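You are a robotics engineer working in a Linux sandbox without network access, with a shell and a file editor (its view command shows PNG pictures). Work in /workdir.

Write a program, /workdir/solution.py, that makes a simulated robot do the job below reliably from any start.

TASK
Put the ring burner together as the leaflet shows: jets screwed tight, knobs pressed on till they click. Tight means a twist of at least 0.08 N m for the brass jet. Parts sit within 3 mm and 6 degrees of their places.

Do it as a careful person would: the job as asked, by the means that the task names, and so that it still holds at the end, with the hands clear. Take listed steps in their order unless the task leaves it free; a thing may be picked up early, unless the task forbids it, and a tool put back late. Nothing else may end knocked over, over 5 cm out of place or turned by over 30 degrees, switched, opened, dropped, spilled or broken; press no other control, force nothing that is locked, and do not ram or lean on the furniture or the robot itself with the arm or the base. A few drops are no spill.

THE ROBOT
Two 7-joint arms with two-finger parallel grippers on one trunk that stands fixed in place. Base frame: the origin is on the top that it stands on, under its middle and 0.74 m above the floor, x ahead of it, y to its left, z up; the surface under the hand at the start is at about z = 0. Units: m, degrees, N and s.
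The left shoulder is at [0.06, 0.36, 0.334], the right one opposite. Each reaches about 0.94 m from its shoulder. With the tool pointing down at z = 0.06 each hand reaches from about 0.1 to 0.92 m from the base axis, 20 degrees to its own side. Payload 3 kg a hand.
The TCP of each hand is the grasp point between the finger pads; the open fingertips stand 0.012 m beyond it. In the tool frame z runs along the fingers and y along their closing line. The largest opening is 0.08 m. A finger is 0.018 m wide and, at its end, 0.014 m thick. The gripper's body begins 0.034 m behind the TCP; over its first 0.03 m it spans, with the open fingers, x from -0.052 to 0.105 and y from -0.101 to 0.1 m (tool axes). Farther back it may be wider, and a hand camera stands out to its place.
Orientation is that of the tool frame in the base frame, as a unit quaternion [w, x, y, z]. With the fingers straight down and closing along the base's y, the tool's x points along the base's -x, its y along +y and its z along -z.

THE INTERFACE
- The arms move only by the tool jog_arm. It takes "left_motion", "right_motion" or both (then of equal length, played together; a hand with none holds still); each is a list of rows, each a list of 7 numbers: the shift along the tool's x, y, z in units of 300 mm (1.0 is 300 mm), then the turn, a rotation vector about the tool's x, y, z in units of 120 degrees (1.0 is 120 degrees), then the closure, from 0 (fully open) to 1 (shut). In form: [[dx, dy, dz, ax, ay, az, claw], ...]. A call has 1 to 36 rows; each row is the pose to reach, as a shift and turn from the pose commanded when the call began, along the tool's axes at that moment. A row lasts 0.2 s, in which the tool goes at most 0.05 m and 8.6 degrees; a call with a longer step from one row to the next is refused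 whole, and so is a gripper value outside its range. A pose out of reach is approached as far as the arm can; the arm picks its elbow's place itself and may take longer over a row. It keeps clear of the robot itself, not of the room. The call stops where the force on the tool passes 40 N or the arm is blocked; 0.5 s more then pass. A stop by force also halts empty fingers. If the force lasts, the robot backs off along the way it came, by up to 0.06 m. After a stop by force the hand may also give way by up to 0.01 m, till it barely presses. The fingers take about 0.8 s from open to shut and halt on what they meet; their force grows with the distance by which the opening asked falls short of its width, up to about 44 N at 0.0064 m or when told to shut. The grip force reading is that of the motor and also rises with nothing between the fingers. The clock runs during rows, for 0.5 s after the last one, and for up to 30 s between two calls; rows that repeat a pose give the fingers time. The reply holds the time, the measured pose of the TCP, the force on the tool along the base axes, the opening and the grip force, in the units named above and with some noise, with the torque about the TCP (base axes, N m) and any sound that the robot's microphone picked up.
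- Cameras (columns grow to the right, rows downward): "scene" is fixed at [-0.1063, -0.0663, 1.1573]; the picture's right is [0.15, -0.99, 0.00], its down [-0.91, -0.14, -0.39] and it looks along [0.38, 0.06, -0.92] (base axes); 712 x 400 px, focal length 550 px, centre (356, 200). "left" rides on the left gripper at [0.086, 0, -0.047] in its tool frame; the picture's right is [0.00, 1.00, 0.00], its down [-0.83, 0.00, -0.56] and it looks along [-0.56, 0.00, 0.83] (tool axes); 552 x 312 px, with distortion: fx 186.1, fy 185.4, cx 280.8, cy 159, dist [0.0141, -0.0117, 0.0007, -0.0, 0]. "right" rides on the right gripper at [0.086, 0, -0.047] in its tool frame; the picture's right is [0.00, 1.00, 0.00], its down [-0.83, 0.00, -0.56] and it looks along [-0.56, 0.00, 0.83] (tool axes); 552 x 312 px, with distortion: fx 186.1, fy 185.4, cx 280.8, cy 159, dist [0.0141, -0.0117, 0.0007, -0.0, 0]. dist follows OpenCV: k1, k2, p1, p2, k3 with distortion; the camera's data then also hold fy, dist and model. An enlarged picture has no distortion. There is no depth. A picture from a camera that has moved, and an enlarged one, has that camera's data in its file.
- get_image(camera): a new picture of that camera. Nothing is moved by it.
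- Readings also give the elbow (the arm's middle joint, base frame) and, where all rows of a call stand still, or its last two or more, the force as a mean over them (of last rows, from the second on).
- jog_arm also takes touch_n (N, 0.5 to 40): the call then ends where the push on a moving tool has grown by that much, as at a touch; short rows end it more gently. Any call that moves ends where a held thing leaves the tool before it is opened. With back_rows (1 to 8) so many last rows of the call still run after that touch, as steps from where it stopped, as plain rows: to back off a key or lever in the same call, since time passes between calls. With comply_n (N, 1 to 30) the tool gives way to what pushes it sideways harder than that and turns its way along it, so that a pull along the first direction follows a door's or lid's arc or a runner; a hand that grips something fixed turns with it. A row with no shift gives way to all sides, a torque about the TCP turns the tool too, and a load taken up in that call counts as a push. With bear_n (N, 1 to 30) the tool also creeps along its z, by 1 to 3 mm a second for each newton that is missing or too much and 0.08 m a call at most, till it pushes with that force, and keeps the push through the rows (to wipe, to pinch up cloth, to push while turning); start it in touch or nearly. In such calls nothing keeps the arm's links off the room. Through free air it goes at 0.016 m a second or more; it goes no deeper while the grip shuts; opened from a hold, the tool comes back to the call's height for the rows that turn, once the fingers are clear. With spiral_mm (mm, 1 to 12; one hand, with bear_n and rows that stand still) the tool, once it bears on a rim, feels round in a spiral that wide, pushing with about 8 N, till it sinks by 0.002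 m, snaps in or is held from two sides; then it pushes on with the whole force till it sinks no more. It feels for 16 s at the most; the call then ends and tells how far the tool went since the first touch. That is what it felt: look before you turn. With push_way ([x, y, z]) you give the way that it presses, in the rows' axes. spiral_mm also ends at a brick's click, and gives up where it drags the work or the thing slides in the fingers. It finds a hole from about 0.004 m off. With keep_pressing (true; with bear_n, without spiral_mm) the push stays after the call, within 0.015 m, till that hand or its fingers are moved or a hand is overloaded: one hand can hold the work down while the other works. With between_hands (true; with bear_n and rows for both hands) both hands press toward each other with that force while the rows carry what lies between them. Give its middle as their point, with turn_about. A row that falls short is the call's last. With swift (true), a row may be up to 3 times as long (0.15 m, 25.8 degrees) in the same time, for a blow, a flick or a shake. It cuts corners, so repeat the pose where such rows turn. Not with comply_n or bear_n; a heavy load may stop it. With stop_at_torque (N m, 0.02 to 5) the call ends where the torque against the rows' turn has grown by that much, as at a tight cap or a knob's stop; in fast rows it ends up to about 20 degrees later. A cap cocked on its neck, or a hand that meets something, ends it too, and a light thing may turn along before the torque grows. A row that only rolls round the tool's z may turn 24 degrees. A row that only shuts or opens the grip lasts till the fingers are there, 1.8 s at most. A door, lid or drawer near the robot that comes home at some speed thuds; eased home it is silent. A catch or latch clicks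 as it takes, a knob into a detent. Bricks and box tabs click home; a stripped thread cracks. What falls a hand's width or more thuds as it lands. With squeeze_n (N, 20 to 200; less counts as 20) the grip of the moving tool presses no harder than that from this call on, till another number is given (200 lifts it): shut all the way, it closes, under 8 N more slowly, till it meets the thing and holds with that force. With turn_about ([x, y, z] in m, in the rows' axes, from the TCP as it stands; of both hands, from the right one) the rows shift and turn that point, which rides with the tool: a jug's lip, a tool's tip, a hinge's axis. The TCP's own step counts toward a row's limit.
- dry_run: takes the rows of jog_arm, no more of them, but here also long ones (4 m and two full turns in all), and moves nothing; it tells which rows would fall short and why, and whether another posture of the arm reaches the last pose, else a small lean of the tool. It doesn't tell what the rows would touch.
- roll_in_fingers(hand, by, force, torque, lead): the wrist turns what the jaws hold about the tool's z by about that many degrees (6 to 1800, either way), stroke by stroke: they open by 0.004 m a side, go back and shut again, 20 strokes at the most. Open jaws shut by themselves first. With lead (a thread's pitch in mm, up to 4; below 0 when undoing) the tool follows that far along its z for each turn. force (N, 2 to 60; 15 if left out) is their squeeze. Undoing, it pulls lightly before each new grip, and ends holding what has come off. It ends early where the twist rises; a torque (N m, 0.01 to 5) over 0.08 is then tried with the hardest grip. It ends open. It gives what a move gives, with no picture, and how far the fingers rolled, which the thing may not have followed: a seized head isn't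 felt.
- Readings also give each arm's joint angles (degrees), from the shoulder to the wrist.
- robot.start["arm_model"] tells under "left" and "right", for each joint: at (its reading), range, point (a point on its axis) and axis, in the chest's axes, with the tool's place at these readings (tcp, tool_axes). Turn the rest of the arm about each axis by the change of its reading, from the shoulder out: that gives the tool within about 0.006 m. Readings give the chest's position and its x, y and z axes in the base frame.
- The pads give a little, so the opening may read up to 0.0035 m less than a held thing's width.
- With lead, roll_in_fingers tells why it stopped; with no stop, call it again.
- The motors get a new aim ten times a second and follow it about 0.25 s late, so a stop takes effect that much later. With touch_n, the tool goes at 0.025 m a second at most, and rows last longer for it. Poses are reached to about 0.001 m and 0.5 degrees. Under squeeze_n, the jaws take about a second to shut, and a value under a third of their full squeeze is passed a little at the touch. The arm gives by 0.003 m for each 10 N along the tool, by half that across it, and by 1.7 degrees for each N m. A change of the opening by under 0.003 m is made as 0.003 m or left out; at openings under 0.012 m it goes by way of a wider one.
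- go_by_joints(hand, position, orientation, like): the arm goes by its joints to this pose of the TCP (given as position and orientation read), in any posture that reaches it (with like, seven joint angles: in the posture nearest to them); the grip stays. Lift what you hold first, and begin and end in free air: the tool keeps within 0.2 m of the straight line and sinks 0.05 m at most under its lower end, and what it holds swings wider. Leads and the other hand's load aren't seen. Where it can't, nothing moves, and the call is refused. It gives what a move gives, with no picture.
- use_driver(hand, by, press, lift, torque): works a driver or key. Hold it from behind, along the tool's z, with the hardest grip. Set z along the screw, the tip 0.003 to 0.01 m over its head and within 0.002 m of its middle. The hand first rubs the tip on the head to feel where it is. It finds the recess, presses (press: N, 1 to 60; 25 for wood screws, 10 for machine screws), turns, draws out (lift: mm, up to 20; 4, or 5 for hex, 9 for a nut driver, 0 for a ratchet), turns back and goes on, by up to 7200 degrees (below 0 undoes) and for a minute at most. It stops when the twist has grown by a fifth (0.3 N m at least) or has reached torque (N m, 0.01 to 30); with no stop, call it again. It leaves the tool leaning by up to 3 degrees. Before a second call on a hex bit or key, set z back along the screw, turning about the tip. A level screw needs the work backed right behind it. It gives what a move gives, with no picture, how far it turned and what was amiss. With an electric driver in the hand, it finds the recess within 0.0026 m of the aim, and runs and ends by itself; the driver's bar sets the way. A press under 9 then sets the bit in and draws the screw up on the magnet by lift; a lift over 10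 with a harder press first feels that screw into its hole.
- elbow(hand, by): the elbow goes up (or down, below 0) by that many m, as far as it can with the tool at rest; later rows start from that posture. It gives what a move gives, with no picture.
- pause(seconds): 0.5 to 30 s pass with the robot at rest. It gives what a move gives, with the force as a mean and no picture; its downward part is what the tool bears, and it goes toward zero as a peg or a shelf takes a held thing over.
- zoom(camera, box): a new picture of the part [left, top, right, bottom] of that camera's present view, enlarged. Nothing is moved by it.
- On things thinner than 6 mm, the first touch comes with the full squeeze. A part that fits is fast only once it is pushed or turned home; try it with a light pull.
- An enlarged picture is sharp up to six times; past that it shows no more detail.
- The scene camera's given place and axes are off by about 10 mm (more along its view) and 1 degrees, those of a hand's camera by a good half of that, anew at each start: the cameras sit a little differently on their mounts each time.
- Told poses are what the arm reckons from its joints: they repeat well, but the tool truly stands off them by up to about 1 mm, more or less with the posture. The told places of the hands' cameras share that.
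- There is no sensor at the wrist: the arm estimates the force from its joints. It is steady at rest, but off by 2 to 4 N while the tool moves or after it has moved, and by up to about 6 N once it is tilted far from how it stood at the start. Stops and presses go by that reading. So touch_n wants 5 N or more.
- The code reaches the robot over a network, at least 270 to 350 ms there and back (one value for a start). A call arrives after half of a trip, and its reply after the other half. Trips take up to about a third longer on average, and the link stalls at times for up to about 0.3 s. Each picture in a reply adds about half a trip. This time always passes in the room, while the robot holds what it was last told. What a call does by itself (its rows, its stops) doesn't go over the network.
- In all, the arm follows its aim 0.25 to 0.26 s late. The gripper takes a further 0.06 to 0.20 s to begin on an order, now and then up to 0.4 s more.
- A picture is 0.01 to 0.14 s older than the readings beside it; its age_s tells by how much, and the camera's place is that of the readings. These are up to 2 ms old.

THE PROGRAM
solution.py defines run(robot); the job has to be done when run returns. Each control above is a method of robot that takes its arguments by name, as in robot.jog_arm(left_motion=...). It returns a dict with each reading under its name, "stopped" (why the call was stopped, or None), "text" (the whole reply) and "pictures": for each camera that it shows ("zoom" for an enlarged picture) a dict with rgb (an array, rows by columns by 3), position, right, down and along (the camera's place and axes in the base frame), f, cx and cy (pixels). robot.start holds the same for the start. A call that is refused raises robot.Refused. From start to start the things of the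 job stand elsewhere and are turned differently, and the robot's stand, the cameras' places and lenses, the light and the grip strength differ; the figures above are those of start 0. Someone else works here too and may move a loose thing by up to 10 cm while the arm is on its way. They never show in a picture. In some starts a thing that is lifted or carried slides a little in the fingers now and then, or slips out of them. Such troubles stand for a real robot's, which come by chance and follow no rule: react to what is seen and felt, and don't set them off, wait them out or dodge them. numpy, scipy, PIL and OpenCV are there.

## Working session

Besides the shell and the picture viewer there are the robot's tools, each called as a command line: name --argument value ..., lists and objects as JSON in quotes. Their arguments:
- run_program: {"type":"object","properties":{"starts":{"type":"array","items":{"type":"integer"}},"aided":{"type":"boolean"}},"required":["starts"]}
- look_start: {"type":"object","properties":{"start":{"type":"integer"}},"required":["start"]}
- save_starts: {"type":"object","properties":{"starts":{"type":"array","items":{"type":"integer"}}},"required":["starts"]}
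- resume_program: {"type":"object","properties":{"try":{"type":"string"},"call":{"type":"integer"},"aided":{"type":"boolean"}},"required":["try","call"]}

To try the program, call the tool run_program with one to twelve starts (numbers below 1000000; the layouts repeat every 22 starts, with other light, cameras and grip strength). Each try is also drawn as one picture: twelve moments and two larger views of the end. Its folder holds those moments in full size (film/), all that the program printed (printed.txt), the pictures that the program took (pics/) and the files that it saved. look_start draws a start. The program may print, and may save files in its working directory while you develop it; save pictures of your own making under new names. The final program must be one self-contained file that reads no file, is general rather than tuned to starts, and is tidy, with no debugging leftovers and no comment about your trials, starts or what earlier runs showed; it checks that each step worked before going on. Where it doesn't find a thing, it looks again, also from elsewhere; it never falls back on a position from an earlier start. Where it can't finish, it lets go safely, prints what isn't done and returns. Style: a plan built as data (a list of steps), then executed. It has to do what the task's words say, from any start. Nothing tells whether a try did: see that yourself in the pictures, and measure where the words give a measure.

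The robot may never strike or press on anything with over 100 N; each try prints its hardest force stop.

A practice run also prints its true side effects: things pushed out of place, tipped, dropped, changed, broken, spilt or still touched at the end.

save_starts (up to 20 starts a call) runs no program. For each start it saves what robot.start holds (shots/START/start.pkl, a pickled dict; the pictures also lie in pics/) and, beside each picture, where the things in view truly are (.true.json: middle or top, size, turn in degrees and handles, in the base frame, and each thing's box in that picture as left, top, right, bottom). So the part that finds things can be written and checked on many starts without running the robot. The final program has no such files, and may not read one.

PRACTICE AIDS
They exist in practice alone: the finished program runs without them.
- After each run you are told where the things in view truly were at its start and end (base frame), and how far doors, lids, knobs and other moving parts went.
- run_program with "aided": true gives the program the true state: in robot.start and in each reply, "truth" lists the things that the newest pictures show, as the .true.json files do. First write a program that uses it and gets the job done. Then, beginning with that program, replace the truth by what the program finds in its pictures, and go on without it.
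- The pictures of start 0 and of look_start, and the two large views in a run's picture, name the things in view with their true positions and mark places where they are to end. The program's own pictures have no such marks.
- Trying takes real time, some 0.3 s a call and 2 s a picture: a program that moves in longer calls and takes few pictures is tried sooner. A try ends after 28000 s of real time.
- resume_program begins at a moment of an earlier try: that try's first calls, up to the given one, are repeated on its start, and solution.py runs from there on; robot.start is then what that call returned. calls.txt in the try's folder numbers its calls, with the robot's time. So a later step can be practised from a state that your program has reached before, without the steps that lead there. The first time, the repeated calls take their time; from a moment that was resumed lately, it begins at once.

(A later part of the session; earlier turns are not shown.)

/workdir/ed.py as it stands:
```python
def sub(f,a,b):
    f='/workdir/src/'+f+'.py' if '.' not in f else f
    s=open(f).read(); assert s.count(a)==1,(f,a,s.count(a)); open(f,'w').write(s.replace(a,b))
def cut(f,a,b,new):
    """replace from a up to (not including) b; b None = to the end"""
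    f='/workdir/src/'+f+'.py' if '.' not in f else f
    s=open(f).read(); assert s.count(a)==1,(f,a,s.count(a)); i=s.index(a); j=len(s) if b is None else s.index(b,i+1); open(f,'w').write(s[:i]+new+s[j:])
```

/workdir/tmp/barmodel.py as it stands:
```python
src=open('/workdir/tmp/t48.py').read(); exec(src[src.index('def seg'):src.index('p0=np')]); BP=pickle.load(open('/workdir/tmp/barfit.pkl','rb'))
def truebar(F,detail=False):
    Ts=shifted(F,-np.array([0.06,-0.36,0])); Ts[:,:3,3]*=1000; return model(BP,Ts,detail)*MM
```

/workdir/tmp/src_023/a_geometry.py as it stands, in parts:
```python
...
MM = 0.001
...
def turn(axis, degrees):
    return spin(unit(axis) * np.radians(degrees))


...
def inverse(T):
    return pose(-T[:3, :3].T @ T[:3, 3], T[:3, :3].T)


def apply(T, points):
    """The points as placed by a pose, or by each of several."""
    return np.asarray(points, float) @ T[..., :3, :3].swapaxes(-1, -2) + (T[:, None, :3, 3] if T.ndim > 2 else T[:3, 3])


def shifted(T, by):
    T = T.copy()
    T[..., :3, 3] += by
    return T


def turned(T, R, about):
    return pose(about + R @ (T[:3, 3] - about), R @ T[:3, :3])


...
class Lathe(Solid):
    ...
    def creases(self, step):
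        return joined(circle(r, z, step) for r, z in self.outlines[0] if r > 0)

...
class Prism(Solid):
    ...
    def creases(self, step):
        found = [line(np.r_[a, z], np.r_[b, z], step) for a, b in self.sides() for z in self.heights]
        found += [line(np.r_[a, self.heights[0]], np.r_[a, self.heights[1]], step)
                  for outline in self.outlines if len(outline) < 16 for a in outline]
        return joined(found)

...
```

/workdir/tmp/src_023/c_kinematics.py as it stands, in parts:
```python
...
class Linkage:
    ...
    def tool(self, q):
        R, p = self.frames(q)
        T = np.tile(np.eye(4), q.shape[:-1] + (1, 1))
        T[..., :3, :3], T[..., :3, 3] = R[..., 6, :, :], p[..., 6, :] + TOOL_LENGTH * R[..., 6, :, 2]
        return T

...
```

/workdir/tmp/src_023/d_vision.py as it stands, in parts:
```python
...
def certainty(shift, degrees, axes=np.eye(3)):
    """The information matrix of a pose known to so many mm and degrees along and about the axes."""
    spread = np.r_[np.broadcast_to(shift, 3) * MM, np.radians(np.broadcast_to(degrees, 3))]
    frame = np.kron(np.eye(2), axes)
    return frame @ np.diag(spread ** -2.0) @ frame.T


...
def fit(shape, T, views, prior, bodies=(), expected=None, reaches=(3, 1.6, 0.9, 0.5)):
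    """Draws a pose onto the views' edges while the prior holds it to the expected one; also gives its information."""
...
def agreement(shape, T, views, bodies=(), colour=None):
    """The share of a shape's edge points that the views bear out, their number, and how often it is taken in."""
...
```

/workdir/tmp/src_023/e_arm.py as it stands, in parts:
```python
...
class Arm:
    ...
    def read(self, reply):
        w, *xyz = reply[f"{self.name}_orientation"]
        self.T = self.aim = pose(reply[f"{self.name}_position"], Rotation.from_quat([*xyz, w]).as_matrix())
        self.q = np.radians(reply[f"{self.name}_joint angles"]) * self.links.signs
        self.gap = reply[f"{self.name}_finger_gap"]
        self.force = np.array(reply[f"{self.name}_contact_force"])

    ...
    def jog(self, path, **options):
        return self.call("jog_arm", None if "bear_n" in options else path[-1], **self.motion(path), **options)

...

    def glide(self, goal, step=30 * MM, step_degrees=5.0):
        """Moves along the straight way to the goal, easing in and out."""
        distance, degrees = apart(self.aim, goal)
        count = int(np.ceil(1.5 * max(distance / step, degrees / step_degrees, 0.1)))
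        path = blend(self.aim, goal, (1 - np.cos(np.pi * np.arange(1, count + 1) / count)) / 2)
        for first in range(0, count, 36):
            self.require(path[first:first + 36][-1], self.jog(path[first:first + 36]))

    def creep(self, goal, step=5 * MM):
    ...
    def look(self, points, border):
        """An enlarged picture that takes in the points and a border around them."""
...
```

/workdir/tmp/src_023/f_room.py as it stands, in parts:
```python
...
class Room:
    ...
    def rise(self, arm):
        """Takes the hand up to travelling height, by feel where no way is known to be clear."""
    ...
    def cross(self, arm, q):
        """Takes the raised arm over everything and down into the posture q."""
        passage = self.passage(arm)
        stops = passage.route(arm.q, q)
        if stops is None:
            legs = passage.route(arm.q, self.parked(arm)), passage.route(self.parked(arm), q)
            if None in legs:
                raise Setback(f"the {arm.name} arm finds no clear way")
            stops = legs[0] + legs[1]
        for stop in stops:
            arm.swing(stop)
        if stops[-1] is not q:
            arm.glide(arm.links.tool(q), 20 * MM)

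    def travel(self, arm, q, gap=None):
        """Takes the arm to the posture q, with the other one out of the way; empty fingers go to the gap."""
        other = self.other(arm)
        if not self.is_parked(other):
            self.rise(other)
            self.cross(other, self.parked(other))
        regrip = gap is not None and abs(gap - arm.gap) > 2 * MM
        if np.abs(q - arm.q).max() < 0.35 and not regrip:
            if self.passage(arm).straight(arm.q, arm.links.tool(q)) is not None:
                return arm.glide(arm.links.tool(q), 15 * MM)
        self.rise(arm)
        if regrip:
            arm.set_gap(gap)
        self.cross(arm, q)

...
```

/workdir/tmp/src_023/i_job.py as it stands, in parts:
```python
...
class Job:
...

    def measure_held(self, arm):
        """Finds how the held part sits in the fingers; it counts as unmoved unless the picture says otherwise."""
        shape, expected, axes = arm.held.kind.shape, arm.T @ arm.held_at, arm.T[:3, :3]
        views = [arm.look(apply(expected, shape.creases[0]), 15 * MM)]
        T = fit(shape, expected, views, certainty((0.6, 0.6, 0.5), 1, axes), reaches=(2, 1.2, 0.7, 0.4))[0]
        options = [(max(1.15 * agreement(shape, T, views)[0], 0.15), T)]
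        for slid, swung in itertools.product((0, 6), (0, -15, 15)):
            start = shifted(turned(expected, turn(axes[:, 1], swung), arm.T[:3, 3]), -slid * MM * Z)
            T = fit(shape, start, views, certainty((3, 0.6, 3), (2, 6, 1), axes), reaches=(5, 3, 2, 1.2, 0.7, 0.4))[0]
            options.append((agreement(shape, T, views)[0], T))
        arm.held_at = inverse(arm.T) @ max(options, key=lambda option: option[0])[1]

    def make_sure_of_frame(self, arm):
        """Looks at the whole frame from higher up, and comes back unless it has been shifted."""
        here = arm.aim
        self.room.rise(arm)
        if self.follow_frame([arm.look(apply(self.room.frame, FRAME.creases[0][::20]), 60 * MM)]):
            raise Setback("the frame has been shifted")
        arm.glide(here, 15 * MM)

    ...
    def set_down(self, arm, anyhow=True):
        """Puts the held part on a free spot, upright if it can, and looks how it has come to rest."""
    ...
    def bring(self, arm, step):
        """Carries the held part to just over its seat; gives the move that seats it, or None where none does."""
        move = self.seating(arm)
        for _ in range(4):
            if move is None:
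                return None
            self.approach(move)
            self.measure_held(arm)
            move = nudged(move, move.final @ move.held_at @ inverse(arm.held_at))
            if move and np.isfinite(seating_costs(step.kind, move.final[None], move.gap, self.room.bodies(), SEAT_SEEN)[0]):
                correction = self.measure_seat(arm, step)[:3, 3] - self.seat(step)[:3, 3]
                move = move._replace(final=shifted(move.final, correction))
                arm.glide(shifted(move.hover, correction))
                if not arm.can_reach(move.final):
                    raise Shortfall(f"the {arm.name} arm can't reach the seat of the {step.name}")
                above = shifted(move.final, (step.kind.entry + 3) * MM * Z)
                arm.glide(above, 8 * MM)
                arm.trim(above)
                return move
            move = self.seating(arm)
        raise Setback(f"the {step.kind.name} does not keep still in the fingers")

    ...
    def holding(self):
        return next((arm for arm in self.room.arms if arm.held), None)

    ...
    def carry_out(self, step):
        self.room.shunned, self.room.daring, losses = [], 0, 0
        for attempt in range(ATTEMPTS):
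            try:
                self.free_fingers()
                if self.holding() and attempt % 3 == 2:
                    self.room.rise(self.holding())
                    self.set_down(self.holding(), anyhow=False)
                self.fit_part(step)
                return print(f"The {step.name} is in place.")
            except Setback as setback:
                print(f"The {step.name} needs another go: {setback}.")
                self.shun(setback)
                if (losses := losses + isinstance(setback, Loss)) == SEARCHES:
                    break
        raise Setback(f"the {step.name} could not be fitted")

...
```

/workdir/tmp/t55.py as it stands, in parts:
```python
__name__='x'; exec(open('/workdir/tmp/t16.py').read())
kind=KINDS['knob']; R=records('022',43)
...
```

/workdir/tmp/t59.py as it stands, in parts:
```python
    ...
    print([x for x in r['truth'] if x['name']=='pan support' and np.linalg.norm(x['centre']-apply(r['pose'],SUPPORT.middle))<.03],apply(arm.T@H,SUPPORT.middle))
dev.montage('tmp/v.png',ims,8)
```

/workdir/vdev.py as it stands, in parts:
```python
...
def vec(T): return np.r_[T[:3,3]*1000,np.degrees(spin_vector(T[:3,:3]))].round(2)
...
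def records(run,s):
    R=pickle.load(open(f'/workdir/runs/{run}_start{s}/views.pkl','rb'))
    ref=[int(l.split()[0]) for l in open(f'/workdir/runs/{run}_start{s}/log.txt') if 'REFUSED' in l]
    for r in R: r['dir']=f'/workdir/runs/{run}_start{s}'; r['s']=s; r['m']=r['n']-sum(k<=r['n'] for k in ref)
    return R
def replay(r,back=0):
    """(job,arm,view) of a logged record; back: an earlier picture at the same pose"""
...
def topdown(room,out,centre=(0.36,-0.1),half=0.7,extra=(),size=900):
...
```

```bash
cd /workdir && ls runs | grep 023; W=170 ./lg 023 87 | grep -n -i -E "slip|!|pan support" | head -40
```

```text
023_start66
023_start67
023_start71
023_start72
023_start74
023_start75
023_start77
023_start79
023_start80
023_start85
023_start86
023_start87
481:431 1007.9 ! the burner ring slipped out of the fingers
603:553 1229.0 > fit_part pan support 1
616:563 1253.9 > bring pan support 1
618:564 1258.0 ! the pan support slipped out of the fingers
619:564 1258.0 ! the pan support slipped out of the fingers
621:565 1259.1 > fit_part pan support 1
652:613 1360.5 > bring pan support 1
661:622 1375.3 > lower pan support 1
667:626 1385.2 > check pan support 1
672:629 1385.2 > fit_part pan support 2
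687:641 1411.4 > bring pan support 2
695:649 1421.9 > lower pan support 2
702:654 1434.8 > check pan support 2
706:657 1434.8 > fit_part pan support 3
719:667 1459.2 > bring pan support 3
727:675 1469.4 > lower pan support 3
734:680 1482.3 > check pan support 3
738:683 1482.3 > fit_part pan support 4
741:683 1482.3 ! the fingers can't get at a pan support
742:683 1482.3 > fit_part pan support 4
760:718 1529.8 ! the fingers can't get at a pan support
762:718 1529.8 > fit_part pan support 4
779:752 1601.5 ! the fingers can't get at a pan support
781:752 1601.5 > fit_part pan support 4
798:786 1675.4 ! the fingers can't get at a pan support
800:786 1675.4 > fit_part pan support 4
817:820 1750.2 ! the fingers can't get at a pan support
819:820 1750.2 > fit_part pan support 4
836:854 1820.8 ! the fingers can't get at a pan support
838:854 1820.8 > fit_part pan support 4
855:888 1894.7 ! the fingers can't get at a pan support
857:888 1894.7 > fit_part pan support 4
874:922 1971.2 ! the fingers can't get at a pan support
876:922 1971.2 > fit_part pan support 4
893:956 2040.2 ! the fingers can't get at a pan support
895:956 2040.2 > fit_part pan support 4
912:990 2114.3 ! the fingers can't get at a pan support
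914:990 2114.3 > fit_part pan support 4
931:1024 2189.4 ! the fingers can't get at a pan support
933:1024 2189.4 > fit_part pan support 4
```

```bash
cd /workdir && W=170 ./lg 023 87 553 720 | cut -c1-190 | awk 'NR<=32 || /= spot|= plan|> take_stock/' | head -60; ls runs/023_start87 | head; ls runs/023_start87/film | head -20
```

```text
553 1229.0 = check (2.0 -0.2 0.2) (382.1 -84.7 97.9) t1.6 err (1.2 -0.5 0.7) true tilt 2
553 1229.0 > fit_part pan support 1
553 1229.0 = plan none
553 1229.0 = plan left cost 7.3 final (289.3 -349.4 87.4) tilt -0 gap 20 q [-59, 49, -18, 74, 16, 59, 100]
554 1239.1 . jog_ l 1 (381.3 -85.1 177.3) t0 F [-1, 0, 0] g20.0 
555 1241.7 . go_b l (288.9 -349.1 181.7) t0 F [1, 0, 1] g20.0 q59,46,19,74,-16,62,-100 off1 
556 1243.2 . jog_ l 3 (289.6 -348.8 142.5) t0 F [0, 0, 2] g20.0 
557 1243.2 = spot (290.7 -350.2 9.5) t0.3 err (1.1 -0.2 -0.4) true tilt 0
557 1243.2 > grasp
558 1244.8 . jog_ l 1 (290.6 -349.5 142.8) t0 F [-1, 0, 2] g20.0 
560 1248.3 . jog_ l 11 {'touch_n': 10} (291.1 -349.5 87.7) t0 F [0, 0, 3] g20.0 
561 1249.5 . jog_ l 1 (291.2 -349.5 87.7) t0 F [0, 0, 3] g10.0 
562 1251.6 . jog_ l 6 (290.8 -349.7 122.4) t0 F [-1, 0, -2] g10.0 
563 1253.9 . jog_ l 7 (290.7 -349.8 248.3) t0 F [-1, 0, -2] g10.0 
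563 1253.9 > bring pan support 1
564 1258.0 . go_b l (292.3 -251.0 252.1) t2 F [0, 1, 2] g0.0 q63,23,8,99,-6,59,28 off83 the held thing left the tool; the commanded pose is now the measured one heard: th
564 1258.0 ! the pan support slipped out of the fingers
564 1258.0 ! the pan support slipped out of the fingers
565 1259.1 . jog_ l 1 (291.9 -251.2 251.7) t2 F [0, 1, 2] g0.0 
565 1259.1 > fit_part pan support 1
565 1259.1 > take_stock
566 1261.0 . jog_ l 1 (291.9 -251.2 251.7) t2 F [0, 1, 2] g80.0 
567 1264.2 . go_b l (552.8 239.8 298.6) t9 F [0, 0, 1] g80.0 q16,-1,0,124,-8,64,-4 off6 
568 1266.8 . go_b l (310.9 599.5 292.0) t15 F [0, 1, 1] g80.0 q-40,-26,1,150,-9,68,-35 off2 
573 1273.4 . go_b l (310.7 100.2 292.5) t15 F [0, 0, 0] g80.0 q46,-24,-4,148,9,67,38 off0 
578 1277.8 . go_b l (311.0 -140.7 292.4) t15 F [1, 1, 2] g80.0 q42,9,18,113,11,67,55 off1 
583 1283.4 . go_b l (596.3 392.3 345.7) t1 F [0, 1, 2] g80.0 q26,-4,-29,120,-2,61,28 off1 
584 1285.9 . go_b l (251.5 837.8 291.8) t3 F [1, -1, 2] g80.0 q10,-15,-77,128,-14,56,-2 off2 
585 1287.4 . jog_ r 1 (251.9 -838.8 292.4) t3 F [-1, 4, 1] g80.0 
586 1290.7 . go_b r (310.9 -600.1 292.3) t15 F [0, 1, 1] g80.0 q-40,-26,1,150,-10,68,-35 off2 
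591 1296.5 . go_b r (239.5 -48.4 276.5) t30 F [0, 3, 1] g80.0 q42,-13,24,138,-8,81,-24 off1 
596 1301.8 . go_b r (311.2 140.0 292.3) t15 F [-2, 1, 0] g80.0 q37,9,23,113,10,67,56 off5 
600 1301.8 = plan none
600 1301.8 = plan left cost 14.7 final (289.9 -398.1 88.2) tilt -1 gap 20 q [-60, 63, -25, 51, 23, 70, 99]
607 1349.4 = spot (290.2 -398.4 10.3) t0.9 err (1.0 -0.3 0.5) true tilt 0
629 1385.2 = plan none
629 1385.2 = plan right cost 14.9 final (291.4 -493.8 89.8) tilt 15 gap 20 q [26, -29, -59, 166, -41, 53, 5]
635 1400.3 = spot (289.1 -494.1 10.6) t0.4 err (-0.5 0.2 0.7) true tilt 0
657 1434.8 = plan none
657 1434.8 = plan right cost 12.4 final (296.2 -445.4 90.5) tilt -30 gap 20 q [-37, -7, 24, 158, -5, 58, -191]
661 1448.3 = spot (292.2 -445.3 10.3) t0.2 err (2.4 0.3 0.3) true tilt 0
683 1482.3 = plan none
683 1482.3 = plan none
683 1482.3 > take_stock
718 1529.8 = plan none
718 1529.8 = plan none
718 1529.8 > take_stock
calls.txt
film
film.png
log.txt
pics
printed.txt
solution.py
views.pkl
00_0s.png
01_34s.png
02_88s.png
03_152s.png
04_213s.png
05_488s.png
06_730s.png
07_1143s.png
08_1336s.png
09_1565s.png
10_1953s.png
11_2263s.png
```

```bash
cd /workdir && cat tmp/t16.py | head -70; cat plan.sh
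```

```text
exec(open('/workdir/vdev.py').read())
import os; exec(os.environ.get('SET',''))
exec(open('/workdir/tmp/barmodel.py').read())
def world(s):
    r,arms,V,tr,Fs=calibrated(s,['none']); job=Job(r,build_plan()); room=job.room; room.arms=list(arms.values()); room.board=room.frame=blend(*Fs.values(),[.5])[0]
    for a in room.arms: a.q=Room.parked(a); a.T=a.aim=a.links.tool(a.q)
    for name,Ts in pickle.load(open(f'data/found{s}.pkl','rb')).items():
        for T in Ts:
            room.things.append(Thing(KINDS[name],T))
            if name=='pan support': room.holders.append(resting(HOLDER, swing(T[:3, 2], Z) @ T[:3, :3], np.r_[T[:2, 3], BOARD_TOP]))
    return job,room
def go(room,m,held=None):
    """checks the route; returns number of stops"""
    arm=m.arm; o=room.other(arm); r=''
    if room.passage(o).route(room.passage(o).raised(o.q),Room.parked(o)) is None: r='NOPARK'
    o.q=Room.parked(o); o.T=o.links.tool(o.q); P=room.passage(arm); q0=P.raised(arm.q); st=P.route(q0,m.q); r=r or (('VIA' if P.route(q0,Room.parked(arm)) and P.route(Room.parked(arm),m.q) else 'NOROUTE') if st is None else len(st))
    arm.q=m.q; arm.T=arm.aim=arm.links.tool(m.q); return r
if __name__=='__main__':
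  for s in map(int,sys.argv[1:]):
    job,room=world(s); t0=time.time(); out=[]
    for step in job.plan.values():
        t=time.time(); txt=''
        if not job.loose(step.kind): continue
        if os.environ.get('ONLY') and os.environ['ONLY'] not in step.name:
            th=job.loose(step.kind)[0]; th.T=job.seat(step); th.fitted=True; job.done[step.name]=th; continue
        for k in range(5):
            things=job.loose(step.kind); Ts=[t.T for t in things]; m=None
            for room.daring in 0,1.5,3:
                try: m,th=job.choose(step); break
                except Cramp: things[0].T=Ts[0]; txt+=f' CRAMP at {things[0].T[:3,3].round(3)} t{angle(things[0].T[:3,2],Z):.0f}'
                except Loss: break
            if m is None: th=things[0]; break
            if th.kind is not step.kind: txt+=' CLEAR '+th.kind.name
            arm=m.arm; arm.gap=m.gap; r=go(room,m); arm.held,arm.held_at,arm.held_width=th,m.held_at,m.width; arm.gap=m.width; T0=th.T; th.T=None
            txt+=(f" [bar{truebar(m.final[None])[0]*1000:.0f}]" if truebar(m.final[None])[0]<0.015 else "")
            txt+=f' {arm.name[0]}{m.cost:.0f}'+(f'/t{angle(m.final[:3,2],-Z):.0f}' if m.final[2,2]>-.99 else '')+(f' R{r}' if r!=1 else '')+(' SWEEP' if m.gap-m.width>.019 else '')
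            m2=job.seating(arm) if th.kind is step.kind else None
            if m2: r=go(room,m2); txt+=(f' R{r}' if r!=1 else ''); arm.held=None; break
            m2,aim=job.planner(th.kind).parking(arm,True); forced=0
            if not m2: txt+=' NOPLACE'; arm.held=None; break
            r=go(room,m2); txt+=f' down{aim}{"!"*forced}'+(f' R{r}' if r!=1 else ''); th.T=come_to_rest(th.kind,m2.final@arm.held_at,aim); arm.held=None
        th.T=job.seat(step); th.fitted=True; job.done[step.name]=th
        out.append(f'{step.kind.name[-7:]}{txt}'+(f' {time.time()-t:.0f}s' if time.time()-t>25 else ''))
    print('==',s,f'{time.time()-t0:.0f}s','|'.join(out),flush=True)
#!/bin/bash
# plan.sh "starts a" "starts b"
export OMP_NUM_THREADS=1 OPENBLAS_NUM_THREADS=1
timeout ${T:-570} python tmp/t16.py $1 > tmp/o1 2>&1 &
timeout ${T:-570} python tmp/t16.py $2 > tmp/o2 2>&1; wait
cat tmp/o1 tmp/o2 | sed 's/ R[23]//g'
```

View /workdir/runs/023_start87/film/11_2263s.png

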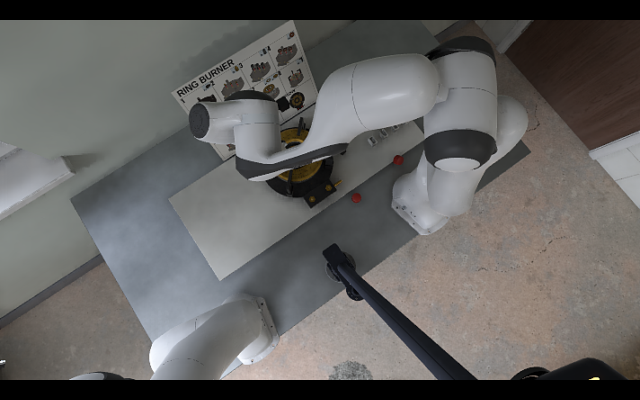

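```bash
cd /workdir && cat > tmp/t65.py <<'E'
__name__='x'; exec(open('/workdir/tmp/t16.py').read())
R=records('023',87); r=[x for x in R if x['n']<=683][-1]; job,arm,v=replay(r); room=job.room
print(r['n'],r['tag'])
for t in room.things: print(t.kind.name,t.fitted,None if t.T is None else (vec(t.T),t.T[:3,2].round(2),t.T[:3,0].round(2)) )
topdown(room,'tmp/v.png',(0.36,-0.2),0.3)
E
OMP_NUM_THREADS=1 python tmp/t65.py | tail -8
```

```text
flame ring True (array([379.38, -84.13,  97.16,   0.06,  -0.03,  45.31]), array([-0., -0.,  1.]), array([0.7 , 0.71, 0.  ]))
flame cap True (array([382.06, -84.72,  97.89,  -1.25,   1.  ,   0.06]), array([0.02, 0.02, 1.  ]), array([ 1.  ,  0.  , -0.02]))
knob False (array([ 158.38, -185.  ,   -0.55,   -0.14,    0.16,    0.  ]), array([0., 0., 1.]), array([ 1.,  0., -0.]))
knob False (array([ 179.23, -390.11,   12.02,  -16.5 ,   31.11,   54.18]), array([0.31, 0.46, 0.83]), array([ 0.47,  0.69, -0.56]))
pan support True (array([299.62,  -4.77,  45.31,   0.28,  -0.42, 134.82]), array([ 0.  , -0.01,  1.  ]), array([-0.7 ,  0.71,  0.01]))
pan support True (array([ 301.48, -166.27,   45.23,   -0.15,   -0.61, -134.17]), array([-0.  ,  0.01,  1.  ]), array([-0.7 , -0.72,  0.01]))
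pan support False (array([ 312.4 , -243.14,   14.81,   64.66,   75.66,   76.72]), array([0.99, 0.16, 0.01]), array([-0.16,  0.99,  0.01]))
pan support True (array([ 458.25, -164.45,   45.33,   -1.02,   -0.99,  -44.82]), array([-0.01,  0.02,  1.  ]), array([ 0.71, -0.7 ,  0.02]))
```

View /workdir/tmp/v.png

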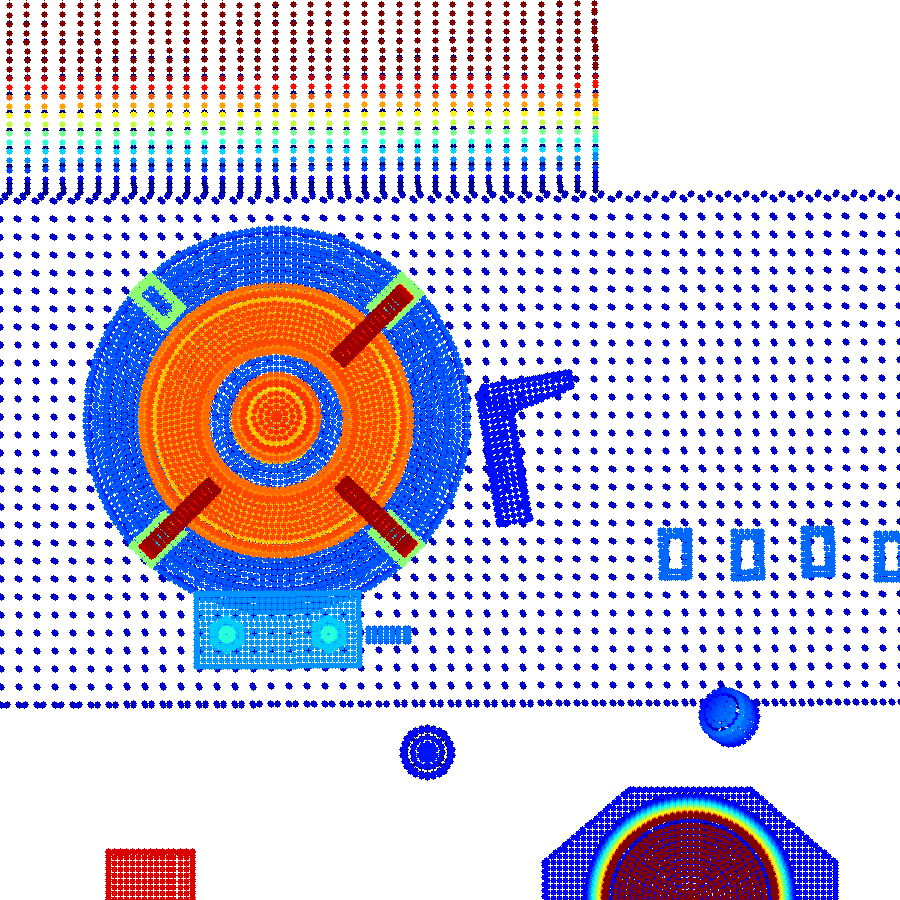

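```bash
cd /workdir && for s in 74 80; do echo == $s; W=150 ./sec 023 $s "pan support 4" 27; done
```

```text
== 74
587 1323.7 > fit_part pan support 4
587 1323.7 = plan none
587 1323.7 = plan right cost 11.7 final (297.4 -448.1 90.7) tilt -30 gap 20 q [-25, -7, 10, 158, -7, 58, -190]
588 1331.2 . jog_ r 1 (464.7 -219.5 186.0) t15 F [3, 2, 0] g20.0 
589 1333.6 . go_b r (325.1 -448.2 184.7) t30 F [2, 2, 3] g20.0 q-22,-14,8,156,-6,67,-192 off2 
590 1335.3 . jog_ r 4 (324.5 -448.0 138.4) t30 F [1, 0, 2] g20.0 
591 1335.3 = spot (249.0 -448.0 11.0) t0.4 err (-0.9 -3.9 1.2) true tilt 0
591 1335.3 = plan right cost 13.4 final (251.4 -448.7 92.0) tilt 30 gap 20 q [-4, -14, -18, 165, -10, 59, -2]
592 1340.1 . jog_ r 3 (324.5 -447.3 185.0) t30 F [2, 2, 0] g20.0 
593 1345.6 . go_b r (278.6 -453.4 184.7) t29 F [2, 0, -1] g20.0 q-5,-23,-16,164,-10,68,-1 off1 
594 1347.2 . jog_ r 4 (278.0 -454.0 140.2) t30 F [3, 2, 0] g20.0 
595 1347.2 = spot (248.1 -448.9 11.0) t0.4 err (-1.4 -0.6 1.1) true tilt 0
595 1347.2 = plan right cost 14.4 final (250.6 -448.5 91.9) tilt 30 gap 20 q [40, -28, -63, 164, -34, 66, 11]
596 1347.2 = spot (248.0 -449.0 11.1) t0.4 err (-1.5 -0.6 1.3) true tilt 0
596 1347.2 > grasp
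597 1350.9 . jog_ r 4 (278.1 -448.2 140.0) t30 F [1, 0, 0] g20.0 
599 1354.2 . jog_ r 11 {'touch_n': 10} (250.6 -448.0 91.8) t30 F [-1, 1, -1] g20.0 
600 1355.4 . jog_ r 1 (250.6 -447.9 91.9) t29 F [-1, 1, -1] g10.0 
601 1357.4 . jog_ r 6 (250.4 -448.6 126.8) t30 F [2, 1, -2] g10.0 
602 1359.6 . jog_ r 7 (250.9 -449.0 251.0) t30 F [2, 2, -2] g10.0 
602 1359.6 > bring pan support 4
603 1365.8 . go_b r (364.2 -837.7 376.0) t14 F [3, 2, -2] g10.0 q-82,-3,27,118,-12,57,-115 off7 
604 1367.9 . go_b r (590.4 -484.8 238.2) t15 F [3, 4, -2] g10.0 q-79,5,66,135,-23,32,-140 off5 
605 1370.1 . go_b r (456.1 -56.3 250.7) t30 F [2, 2, -2] g10.0 q-81,17,110,151,-45,9,-156 off6 
606 1372.3 . jog_ r 6 (461.0 -53.9 183.0) t31 F [9, 10, 19] g10.0 
607 1372.3 = held (-35.5 1.5 73.9) [ 27.5 -1.5 -50.2] err (5.8 5.8 -5.4) true tilt 9
609 1372.3 = frame share 0.68/296
== 80
609 1386.9 > fit_part pan support 4
609 1386.9 = plan none
609 1386.9 = plan right cost 10.6 final (290.2 -499.5 90.0) tilt -15 gap 20 q [1, -19, -31, 167, -24, 46, -189]
610 1389.7 . jog_ r 1 (462.9 -319.8 185.6) t15 F [1, 1, 0] g20.0 
611 1391.9 . go_b r (304.4 -499.5 184.4) t15 F [1, 2, -1] g20.0 q1,-28,-30,166,-25,56,-188 off1 
612 1393.5 . jog_ r 4 (304.9 -499.4 142.9) t15 F [0, 0, 3] g20.0 
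613 1393.5 = spot (288.4 -499.5 10.0) t0.1 err (-2.3 0.5 0.0) true tilt 0
613 1393.5 > grasp
614 1395.1 . jog_ r 1 (304.7 -499.6 143.1) t15 F [0, 1, 2] g20.0 
616 1398.5 . jog_ r 11 {'touch_n': 10} (289.4 -499.2 89.7) t15 F [2, 2, 3] g20.0 
617 1399.7 . jog_ r 1 (289.5 -499.2 89.8) t15 F [2, 1, 3] g9.9 
618 1401.7 . jog_ r 6 (289.9 -499.1 125.5) t15 F [1, 1, -2] g9.9 
619 1404.0 . jog_ r 7 (289.5 -499.1 249.4) t15 F [0, 2, -3] g9.9 
619 1404.0 > bring pan support 4
620 1407.2 . go_b r (460.0 -154.8 249.8) t15 F [0, 0, -1] g9.9 q12,-3,17,132,-4,65,-194 off3 
621 1410.0 . jog_ r 6 (460.4 -154.4 174.4) t15 F [0, 1, -2] g9.9 
622 1410.0 = held (28.4 -0.5 80.8) [-20.5 -0.1 -53.5] err (0.8 1.3 2.7) true tilt 0
623 1410.0 = held (28.5 -0.4 80.7) [-20.4 -0.2 -53.5] err (0.8 1.5 2.8) true tilt 0
625 1410.0 = frame share 0.43/370
625 1410.0 = seat off (-1.9 0.2 -0.8)
626 1414.3 . jog_ r 2 (459.5 -154.3 179.3) t21 F [0, 2, -2] g9.9 
628 1416.3 . jog_ r 4 (459.4 -153.7 161.2) t21 F [0, 1, 4] g9.9 
629 1417.3 . jog_ r 1 (459.8 -153.9 161.2) t21 F [-1, 2, 6] g9.9 
630 1418.3 . jog_ r 1 (459.6 -153.9 161.2) t21 F [-1, 3, 8] g9.9 
630 1418.3 > lower pan support 4
631 1423.1 . jog_ r 20 {'bear_n': 10, 'push_way': [0.36, 0.0, 0.93]} (459.6 -153.9 161.2) t21 F [-1, 3, 8] g9.9 
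632 1428.0 . jog_ r 20 {'bear_n': 10, 'push_way': [0.35, 0.0, 0.94]} (459.6 -153.8 161.2) t21 F [-1, 3, 8] g9.9 
```

```bash
cd /workdir && cat tmp/t64.py | head -30; cat ed.py; grep -n "def \|^class " src/a_geometry.py | head -60
```

```text
import pickle,numpy as np,itertools
from collections import Counter
C=pickle.load(open('tmp/heldopts0.pkl','rb'))+pickle.load(open('tmp/heldopts1.pkl','rb'))
def ev(B,k,power=0,show=False):
    bad=Counter()
    for c in C:
        sc=lambda o:max(B.get(o[0][0],0)*o[5][k][0]/o[5][k][1]*(o[5][k][1]/max(c['opts'][0][5][k][1],1))**power,0.15*(o[0][0]=='same'))
        o=max(c['opts'],key=sc)
        if o[3]>3.5:
            bad[('S' if c['kind']=='pan support' else 'o')+c['trial']]+=1
            if show: print(c['run'],c['s'],c['n'],c['kind'],c['trial'],o[0],round(sc(o),2),np.round(o[3:5],1),'best',min(((round(p[3],1),p[0],round(sc(p),2)) for p in c['opts'])))
    return dict(sorted(bad.items()))
if __name__=='__main__':
  res=[]
  for same,slid,swung,free,k,p in itertools.product((1.1,1.2,1.3,1.45),(1.05,1.12,1.2,1.3),(0,1.05,1.12),(0,1),(0,1,2),(0,0.3,0.5)):
    if slid>same or not(swung or free): continue
    B=dict(same=same,slid=slid,swung=swung,free=free); b=Counter(ev(B,k,p)); res.append((8*(b['Sreal']+b['oreal'])+b['Sslid']+b['oslid']+0.4*(b['Sswung']+b['oswung']),B,k,p,dict(b)))
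  for r in sorted(res,key=lambda r:r[0])[:14]: print(r)
def sub(f,a,b):
    f='/workdir/src/'+f+'.py' if '.' not in f else f
    s=open(f).read(); assert s.count(a)==1,(f,a,s.count(a)); open(f,'w').write(s.replace(a,b))
def cut(f,a,b,new):
    """replace from a up to (not including) b; b None = to the end"""
    f='/workdir/src/'+f+'.py' if '.' not in f else f
    s=open(f).read(); assert s.count(a)==1,(f,a,s.count(a)); i=s.index(a); j=len(s) if b is None else s.index(b,i+1); open(f,'w').write(s[:i]+new+s[j:])
21:def unit(v):
25:def spin(vector):
30:def turn(axis, degrees):
34:def spin_vector(R):
38:def angle(a, b):
42:def swing(a, b):
50:def pose(p=(0, 0, 0), R=None):
58:def inverse(T):
62:def apply(T, points):
67:def shifted(T, by):
73:def turned(T, R, about):
77:def apart(A, B):
83:def close(A, B, millimetres, degrees):
87:def blend(A, B, shares):
93:def between(A, B, step=20 * MM, step_degrees=8):
100:def pointing_down(yaw, tilt=0):
107:class Solid:
110:    def __init__(self, outlines, at):
125:    def filled(self):
128:    def flat_distance(self, a, b):
134:    def sides(self):
139:def line(a, b, step):
145:def circle(radius, z, step):
152:def joined(pairs):
156:class Lathe(Solid):
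159:    def __init__(self, profile, at=None):
162:    def filled(self):
167:    def distance(self, p):
170:    def creases(self, step):
173:    def contours(self, eye, step):
186:    def skin(self, step):
191:class Prism(Solid):
194:    def __init__(self, outlines, heights, at=None):
198:    def distance(self, p):
203:    def creases(self, step):
209:    def contours(self, eye, step):
212:    def skin(self, step):
221:def rectangle(x0, x1, y0, y1):
225:def block(x0, x1, y0, y1, z0, z1, at=None):
229:def polygon(radius, count, x=0, y=0, phase=0):
234:def mm(x=0, y=0, z=0, R=None):
238:class Shape:
241:    def __init__(self, solids, bores=(), step=1.5):
252:    def distance(self, points):
258:    def skin(self, step=4 * MM):
263:    def hides(self, points, eye):
280:    def edges(self, eye, thin=1):
289:    def sketch(self, eye):
```

```bash
cd /workdir && cat runs/023_*/log.txt runs/022_*/log.txt | grep "touch_n" | awk '{print}' | sed -E 's/.*g[0-9.]+ //' | cut -c1-60 | sed -E 's/[0-9.]+/N/g' | sort | uniq -c | sort -rn | head; grep -h -A2 "touch_n.*touch" runs/023_*/log.txt | cut -c1-140 | grep -B1 -A1 touch_n | head -40
```

```text
    943   
     12  stopped in row N (left hand): the force on the tool changed
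     10   stops so far: N, the hardest at N N
      9  stopped in row N (right hand): the force on the tool change
      5   stops so far: N
      1  stopped in row N (left hand): the arm was blocked (hand on 
```

```bash
cd /workdir && grep "touch_n.*stopped in row" runs/02[23]_*/log.txt | sed -E 's/runs.(02.)_start([0-9]+).log.txt/\1:\2/; s/\{.touch_n.: 10\}//; s/the force on the tool changed//' | cut -c1-150
```

```text
022:30: 148  374.4   . jog_ r 4  (386.5 -319.2 30.7) t52 F [0, 1, 4] g15.6  stopped in row 4 (right hand):  by as much as was asked; the commanded pos
022:43: 717 1617.2   . jog_ r 4  (242.3 104.8 33.6) t0 F [-1, -1, -1] g31.9  stopped in row 4 (right hand):  by as much as was asked; the commanded po
022:44: 271  730.4   . jog_ l 4  (285.8 108.8 31.0) t52 F [1, -4, 1] g15.8  stopped in row 4 (left hand):  by as much as was asked; the commanded pose
022:53: 151  296.1   . jog_ l 4  (366.9 208.6 31.1) t53 F [3, 1, 1] g15.7  stopped in row 4 (left hand):  by as much as was asked; the commanded pose 
022:53: 253  632.7   . jog_ r 4  (265.0 -159.6 32.0) t53 F [1, 5, 3] g15.7  stopped in row 4 (right hand):  by as much as was asked; the commanded pos
022:53: 404  995.1 . jog_ l 9  (396.1 -239.8 81.4) t1 F [0, 1, -2] g26.0  stopped in row 2 (left hand):  by as much as was asked; the commanded pose n
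023:71: 154  384.8   . jog_ r 4  (345.6 -296.4 31.3) t53 F [-1, -2, 4] g15.8  stopped in row 4 (right hand):  by as much as was asked; the commanded p
023:72: 128  331.6   . jog_ r 4  (344.4 -197.0 31.7) t35 F [0, 0, 2] g15.9  stopped in row 4 (right hand):  by as much as was asked; the commanded pos
023:72: 178  504.8   . jog_ l 4  (420.2 126.7 25.3) t0 F [-2, 2, 1] g15.9  stopped in row 4 (left hand):  by as much as was asked; the commanded pose 
023:72: 203  558.5   . jog_ r 4  (416.9 130.8 32.5) t53 F [0, 1, 7] g15.9  stopped in row 4 (right hand):  by as much as was asked; the commanded pose
023:74:  93  181.7   . jog_ l 4  (341.9 31.7 32.4) t52 F [0, -3, 0] g15.8  stopped in row 4 (left hand):  by as much as was asked; the commanded pose 
023:74: 626 1409.2  . jog_ r 4  (463.0 45.1 94.6) t53 F [2, -2, 4] g10.0  stopped in row 4 (right hand):  by as much as was asked; the commanded pose 
023:75: 195  522.5   . jog_ r 4  (345.6 -197.8 32.2) t53 F [-2, -1, 0] g15.7  stopped in row 4 (right hand):  by as much as was asked; the commanded p
023:80: 695 1625.8   . jog_ l 12  (192.4 -294.5 72.1) t24 F [-3, -1, 1] g79.8  stopped in row 7 (left hand):  by as much as was asked; the commanded p
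023:80: 696 1627.7   . jog_ l 8  (190.1 -295.3 62.6) t23 F [0, -1, -1] g79.8  stopped in row 5 (left hand):  by as much as was asked; the commanded po
023:80: 706 1674.7   . jog_ l 11  (168.8 -277.1 77.2) t21 F [-1, -1, 0] g59.8  stopped in row 4 (left hand):  by as much as was asked; the commanded p
023:80: 707 1676.2   . jog_ l 11  (168.6 -277.8 72.6) t20 F [0, 0, 1] g59.8  stopped in row 4 (left hand): the arm was blocked (hand on something outs
023:80: 714 1716.6   . jog_ l 11  (169.9 -275.3 70.8) t21 F [-3, -2, -1] g59.8  stopped in row 4 (left hand):  by as much as was asked; the commanded 
023:80: 715 1718.7   . jog_ l 9  (171.5 -277.0 53.0) t21 F [-1, -1, 0] g59.8  stopped in row 6 (left hand):  by as much as was asked; the commanded po
023:80: 725 1765.7   . jog_ l 11  (170.1 -265.3 58.5) t18 F [-1, -2, 0] g79.8  stopped in row 7 (left hand):  by as much as was asked; the commanded p
023:85: 143  352.4   . jog_ r 4  (366.4 -177.9 32.1) t53 F [1, -1, -3] g16.1  stopped in row 4 (right hand):  by as much as was asked; the commanded p
023:86: 114  243.8   . jog_ l 4  (362.6 151.2 30.2) t52 F [1, -1, 2] g16.0  stopped in row 4 (left hand):  by as much as was asked; the commanded pose
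```

```bash
cd /workdir && cat > tmp/e1.py <<'E'
from ed import *
cut('i_job','    def measure_held(self, arm):','    def make_sure_of_frame','''    def measure_held(self, arm):
        """Finds how the held part sits in the fingers; it counts as unmoved unless the picture says otherwise."""
        shape, expected, axes = arm.held.kind.shape, arm.T @ arm.held_at, arm.T[:3, :3]
        views = [arm.look(apply(expected, shape.creases[0]), 22 * MM)]
        T = fit(shape, expected, views, certainty((0.6, 0.6, 0.5), 1, axes), reaches=(2, 1.2, 0.7, 0.4))[0]
        share, usual, _ = agreement(shape, T, views)
        options = [(max(1.2 * share, 0.15), T)]
        for belief, slides, swings, prior, reaches in [
                (1.12, (4, 8, 12, 16, 20), (0,), certainty((0.6, 0.6, 2), 1), (3,)),
                (1.05, (0,), (-28, -20, -12, -6, 6, 12, 20, 28), certainty((1, 0.6, 1), (1, 3, 1), axes), (3,)),
                (1.0, (0, 6), (0, -15, 15), certainty((3, 0.6, 3), (2, 6, 1), axes), (5, 3))]:
            for slid, swung in itertools.product(slides, swings):
                start = shifted(turned(expected, turn(axes[:, 1], swung), arm.T[:3, 3]), -slid * MM * Z)
                T = fit(shape, start, views, prior, reaches=(*reaches, 2, 1.2, 0.7, 0.4))[0]
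                share, count, _ = agreement(shape, T, views)
                options.append((belief * share * (count / max(usual, 1)) ** 0.3, T))
        arm.held_at = inverse(arm.T) @ max(options, key=lambda option: option[0])[1]

''')
sub('e_arm','''    def glide(self, goal, step=30 * MM, step_degrees=5.0):''','''    def glide(self, goal, step=30 * MM, step_degrees=5.0, **options):''')
sub('e_arm','''self.jog(path[first:first + 36]))
''','''self.jog(path[first:first + 36], **options))

    def close_in(self, goal, step):
        """Glides to a goal near things; by feel with a part in the fingers, where it may have moved."""
        if self.held:
            self.glide(goal, 7 * MM, touch_n=12)
        else:
            self.glide(goal, step)
''')
sub('f_room','''            arm.glide(arm.links.tool(q), 20 * MM)''','''            arm.close_in(arm.links.tool(q), 20 * MM)''')
sub('f_room','''return arm.glide(arm.links.tool(q), 15 * MM)''','''return arm.close_in(arm.links.tool(q), 15 * MM)''')
sub('i_job','''                arm.glide(shifted(move.hover, correction))''','''                arm.close_in(shifted(move.hover, correction), 30 * MM)''')
sub('i_job','''                arm.glide(above, 8 * MM)''','''                arm.close_in(above, 8 * MM)''')
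sub('i_job','''                if self.holding() and attempt % 3 == 2:
                    self.room.rise(self.holding())
                    self.set_down(self.holding(), anyhow=False)
''','''                if arm := self.holding():
                    self.room.rise(arm)
                    if attempt % 3 == 2:
                        self.set_down(arm, anyhow=False)
                    else:
                        self.measure_held(arm)
''')
E
python tmp/e1.py 2>&1 || PYTHONPATH=. python tmp/e1.py; W=175 ./lg 023 80 686 730 | grep -v "^.*> " | cut -c1-175 | head -50
```

```text
686 1605.6 . go_b r (522.9 -525.2 290.2) t6 F [-1, 3, 0] g17.0 q-2,-10,-18,138,-5,46,-101 off3 
687 1609.0 . go_b r (251.9 -838.3 293.2) t3 F [1, 3, 0] g17.0 q13,-17,-79,128,-17,57,1 off1 
688 1611.2 . jog_ l 1 (251.7 838.7 292.4) t3 F [-1, -2, 0] g79.8 
689 1613.5 . go_b l (556.4 396.1 297.4) t2 F [2, 0, 0] g79.8 q32,-9,-35,133,-6,53,-20 off1 
690 1616.6 . go_b l (187.9 -295.7 196.1) t25 F [-1, -1, -2] g79.8 q48,26,31,116,3,21,-72 off1 
691 1619.0 . jog_ l 8 (188.3 -295.3 89.3) t25 F [0, -2, 0] g79.8 
692 1619.0 = spot (178.3 -285.1 7.2) t18.0 
693 1623.3 . jog_ l 1 (192.1 -293.9 90.9) t25 F [-1, -2, -1] g79.8 
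695 1625.8 . jog_ l 12 {'touch_n': 10} (192.4 -294.5 72.1) t24 F [-3, -1, 1] g79.8 stopped in row 7 (left hand): the force on the tool changed by as much as was asked; the com
696 1627.7 . jog_ l 8 {'touch_n': 10} (190.1 -295.3 62.6) t23 F [0, -1, -1] g79.8 stopped in row 5 (left hand): the force on the tool changed by as much as was asked; the comm
697 1628.8 . jog_ l 1 (190.5 -295.2 62.5) t24 F [0, -1, -1] g79.8 
698 1630.7 . jog_ l 5 (193.2 -294.1 91.3) t25 F [0, -3, -2] g79.8 
698 1630.7 ! the fingers did not get round the knob
698 1630.7 ! the fingers did not get round the knob
698 1630.7 < cpu fit_part 89
698 1630.7 = plan left cost 25.6 final (179.3 -272.5 27.3) tilt -22 gap 59 q [-45, 43, -34, 108, -2, 33, 99]
698 1630.7 < cpu taking 42
699 1662.7 . jog_ l 6 (193.5 -294.1 195.8) t25 F [1, -2, -2] g79.8 
700 1664.1 . jog_ l 1 (193.4 -294.2 195.6) t25 F [1, -2, -1] g59.8 
701 1665.8 . go_b l (170.1 -276.7 187.5) t23 F [-1, 0, 0] g59.8 q40,31,40,109,5,42,-97 off1 
702 1668.2 . jog_ l 8 (169.3 -277.5 82.1) t23 F [1, -2, 2] g59.8 
703 1668.2 = spot (178.0 -284.8 6.7) t17.6 
704 1672.8 . jog_ l 1 (169.0 -277.1 81.7) t23 F [-1, -2, 3] g59.8 
706 1674.7 . jog_ l 11 {'touch_n': 10} (168.8 -277.1 77.2) t21 F [-1, -1, 0] g59.8 stopped in row 4 (left hand): the force on the tool changed by as much as was asked; the com
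707 1676.2 . jog_ l 11 {'touch_n': 10} (168.6 -277.8 72.6) t20 F [0, 0, 1] g59.8 stopped in row 4 (left hand): the arm was blocked (hand on something outside); the commanded p
708 1677.2 . jog_ l 1 (168.4 -277.9 72.6) t20 F [0, 0, 1] g59.8 stops so far: 1
709 1678.5 . jog_ l 2 (167.6 -277.0 80.1) t24 F [-4, -3, -1] g59.8 stops so far: 1
709 1678.5 ! the fingers did not get round the knob
709 1678.5 ! the fingers did not get round the knob
709 1678.5 < cpu fit_part 45
709 1678.5 = plan left cost 30.1 final (181.8 -274.5 27.7) tilt -22 gap 59 q [-49, 44, -30, 100, -2, 47, 109]
709 1678.5 < cpu taking 39
710 1710.3 . jog_ l 5 (170.7 -274.3 82.4) t22 F [-5, -1, 0] g59.8 stops so far: 1
711 1710.3 = spot (177.4 -285.6 6.5) t17.4 
712 1714.5 . jog_ l 1 (170.9 -275.0 81.9) t22 F [-4, 0, 0] g59.8 stops so far: 1
714 1716.6 . jog_ l 11 {'touch_n': 10} (169.9 -275.3 70.8) t21 F [-3, -2, -1] g59.8 stopped in row 4 (left hand): the force on the tool changed by as much as was asked; the co
715 1718.7 . jog_ l 9 {'touch_n': 10} (171.5 -277.0 53.0) t21 F [-1, -1, 0] g59.8 stopped in row 6 (left hand): the force on the tool changed by as much as was asked; the comm
716 1719.7 . jog_ l 1 (171.6 -277.0 52.7) t21 F [-1, -1, 0] g59.8 stops so far: 1
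717 1721.5 . jog_ l 5 (171.0 -275.4 81.4) t22 F [0, 0, -2] g59.8 stops so far: 1
717 1721.5 ! the fingers did not get round the knob
717 1721.5 ! the fingers did not get round the knob
717 1721.5 < cpu fit_part 42
717 1721.5 = plan left cost 38.1 final (176.2 -263.0 25.8) tilt -18 gap 80 q [-50, 39, -29, 111, -2, 31, 97]
717 1721.5 < cpu taking 74
718 1753.5 . jog_ l 6 (171.1 -274.6 184.1) t22 F [0, -2, -2] g59.8 stops so far: 1
719 1754.9 . jog_ l 1 (171.1 -274.7 183.9) t22 F [0, -2, -2] g79.8 stops so far: 1
720 1756.3 . go_b l (168.4 -266.3 187.9) t19 F [0, -3, -2] g79.8 q45,28,35,111,5,42,-97 off1 stops so far: 1
721 1758.9 . jog_ l 9 (168.2 -267.0 79.7) t19 F [0, -1, 0] g79.8 stops so far: 1
722 1758.9 = spot (177.6 -285.3 6.7) t17.7 
723 1763.2 . jog_ l 1 (168.3 -267.2 80.0) t18 F [2, -1, 0] g79.8 stops so far: 1
```

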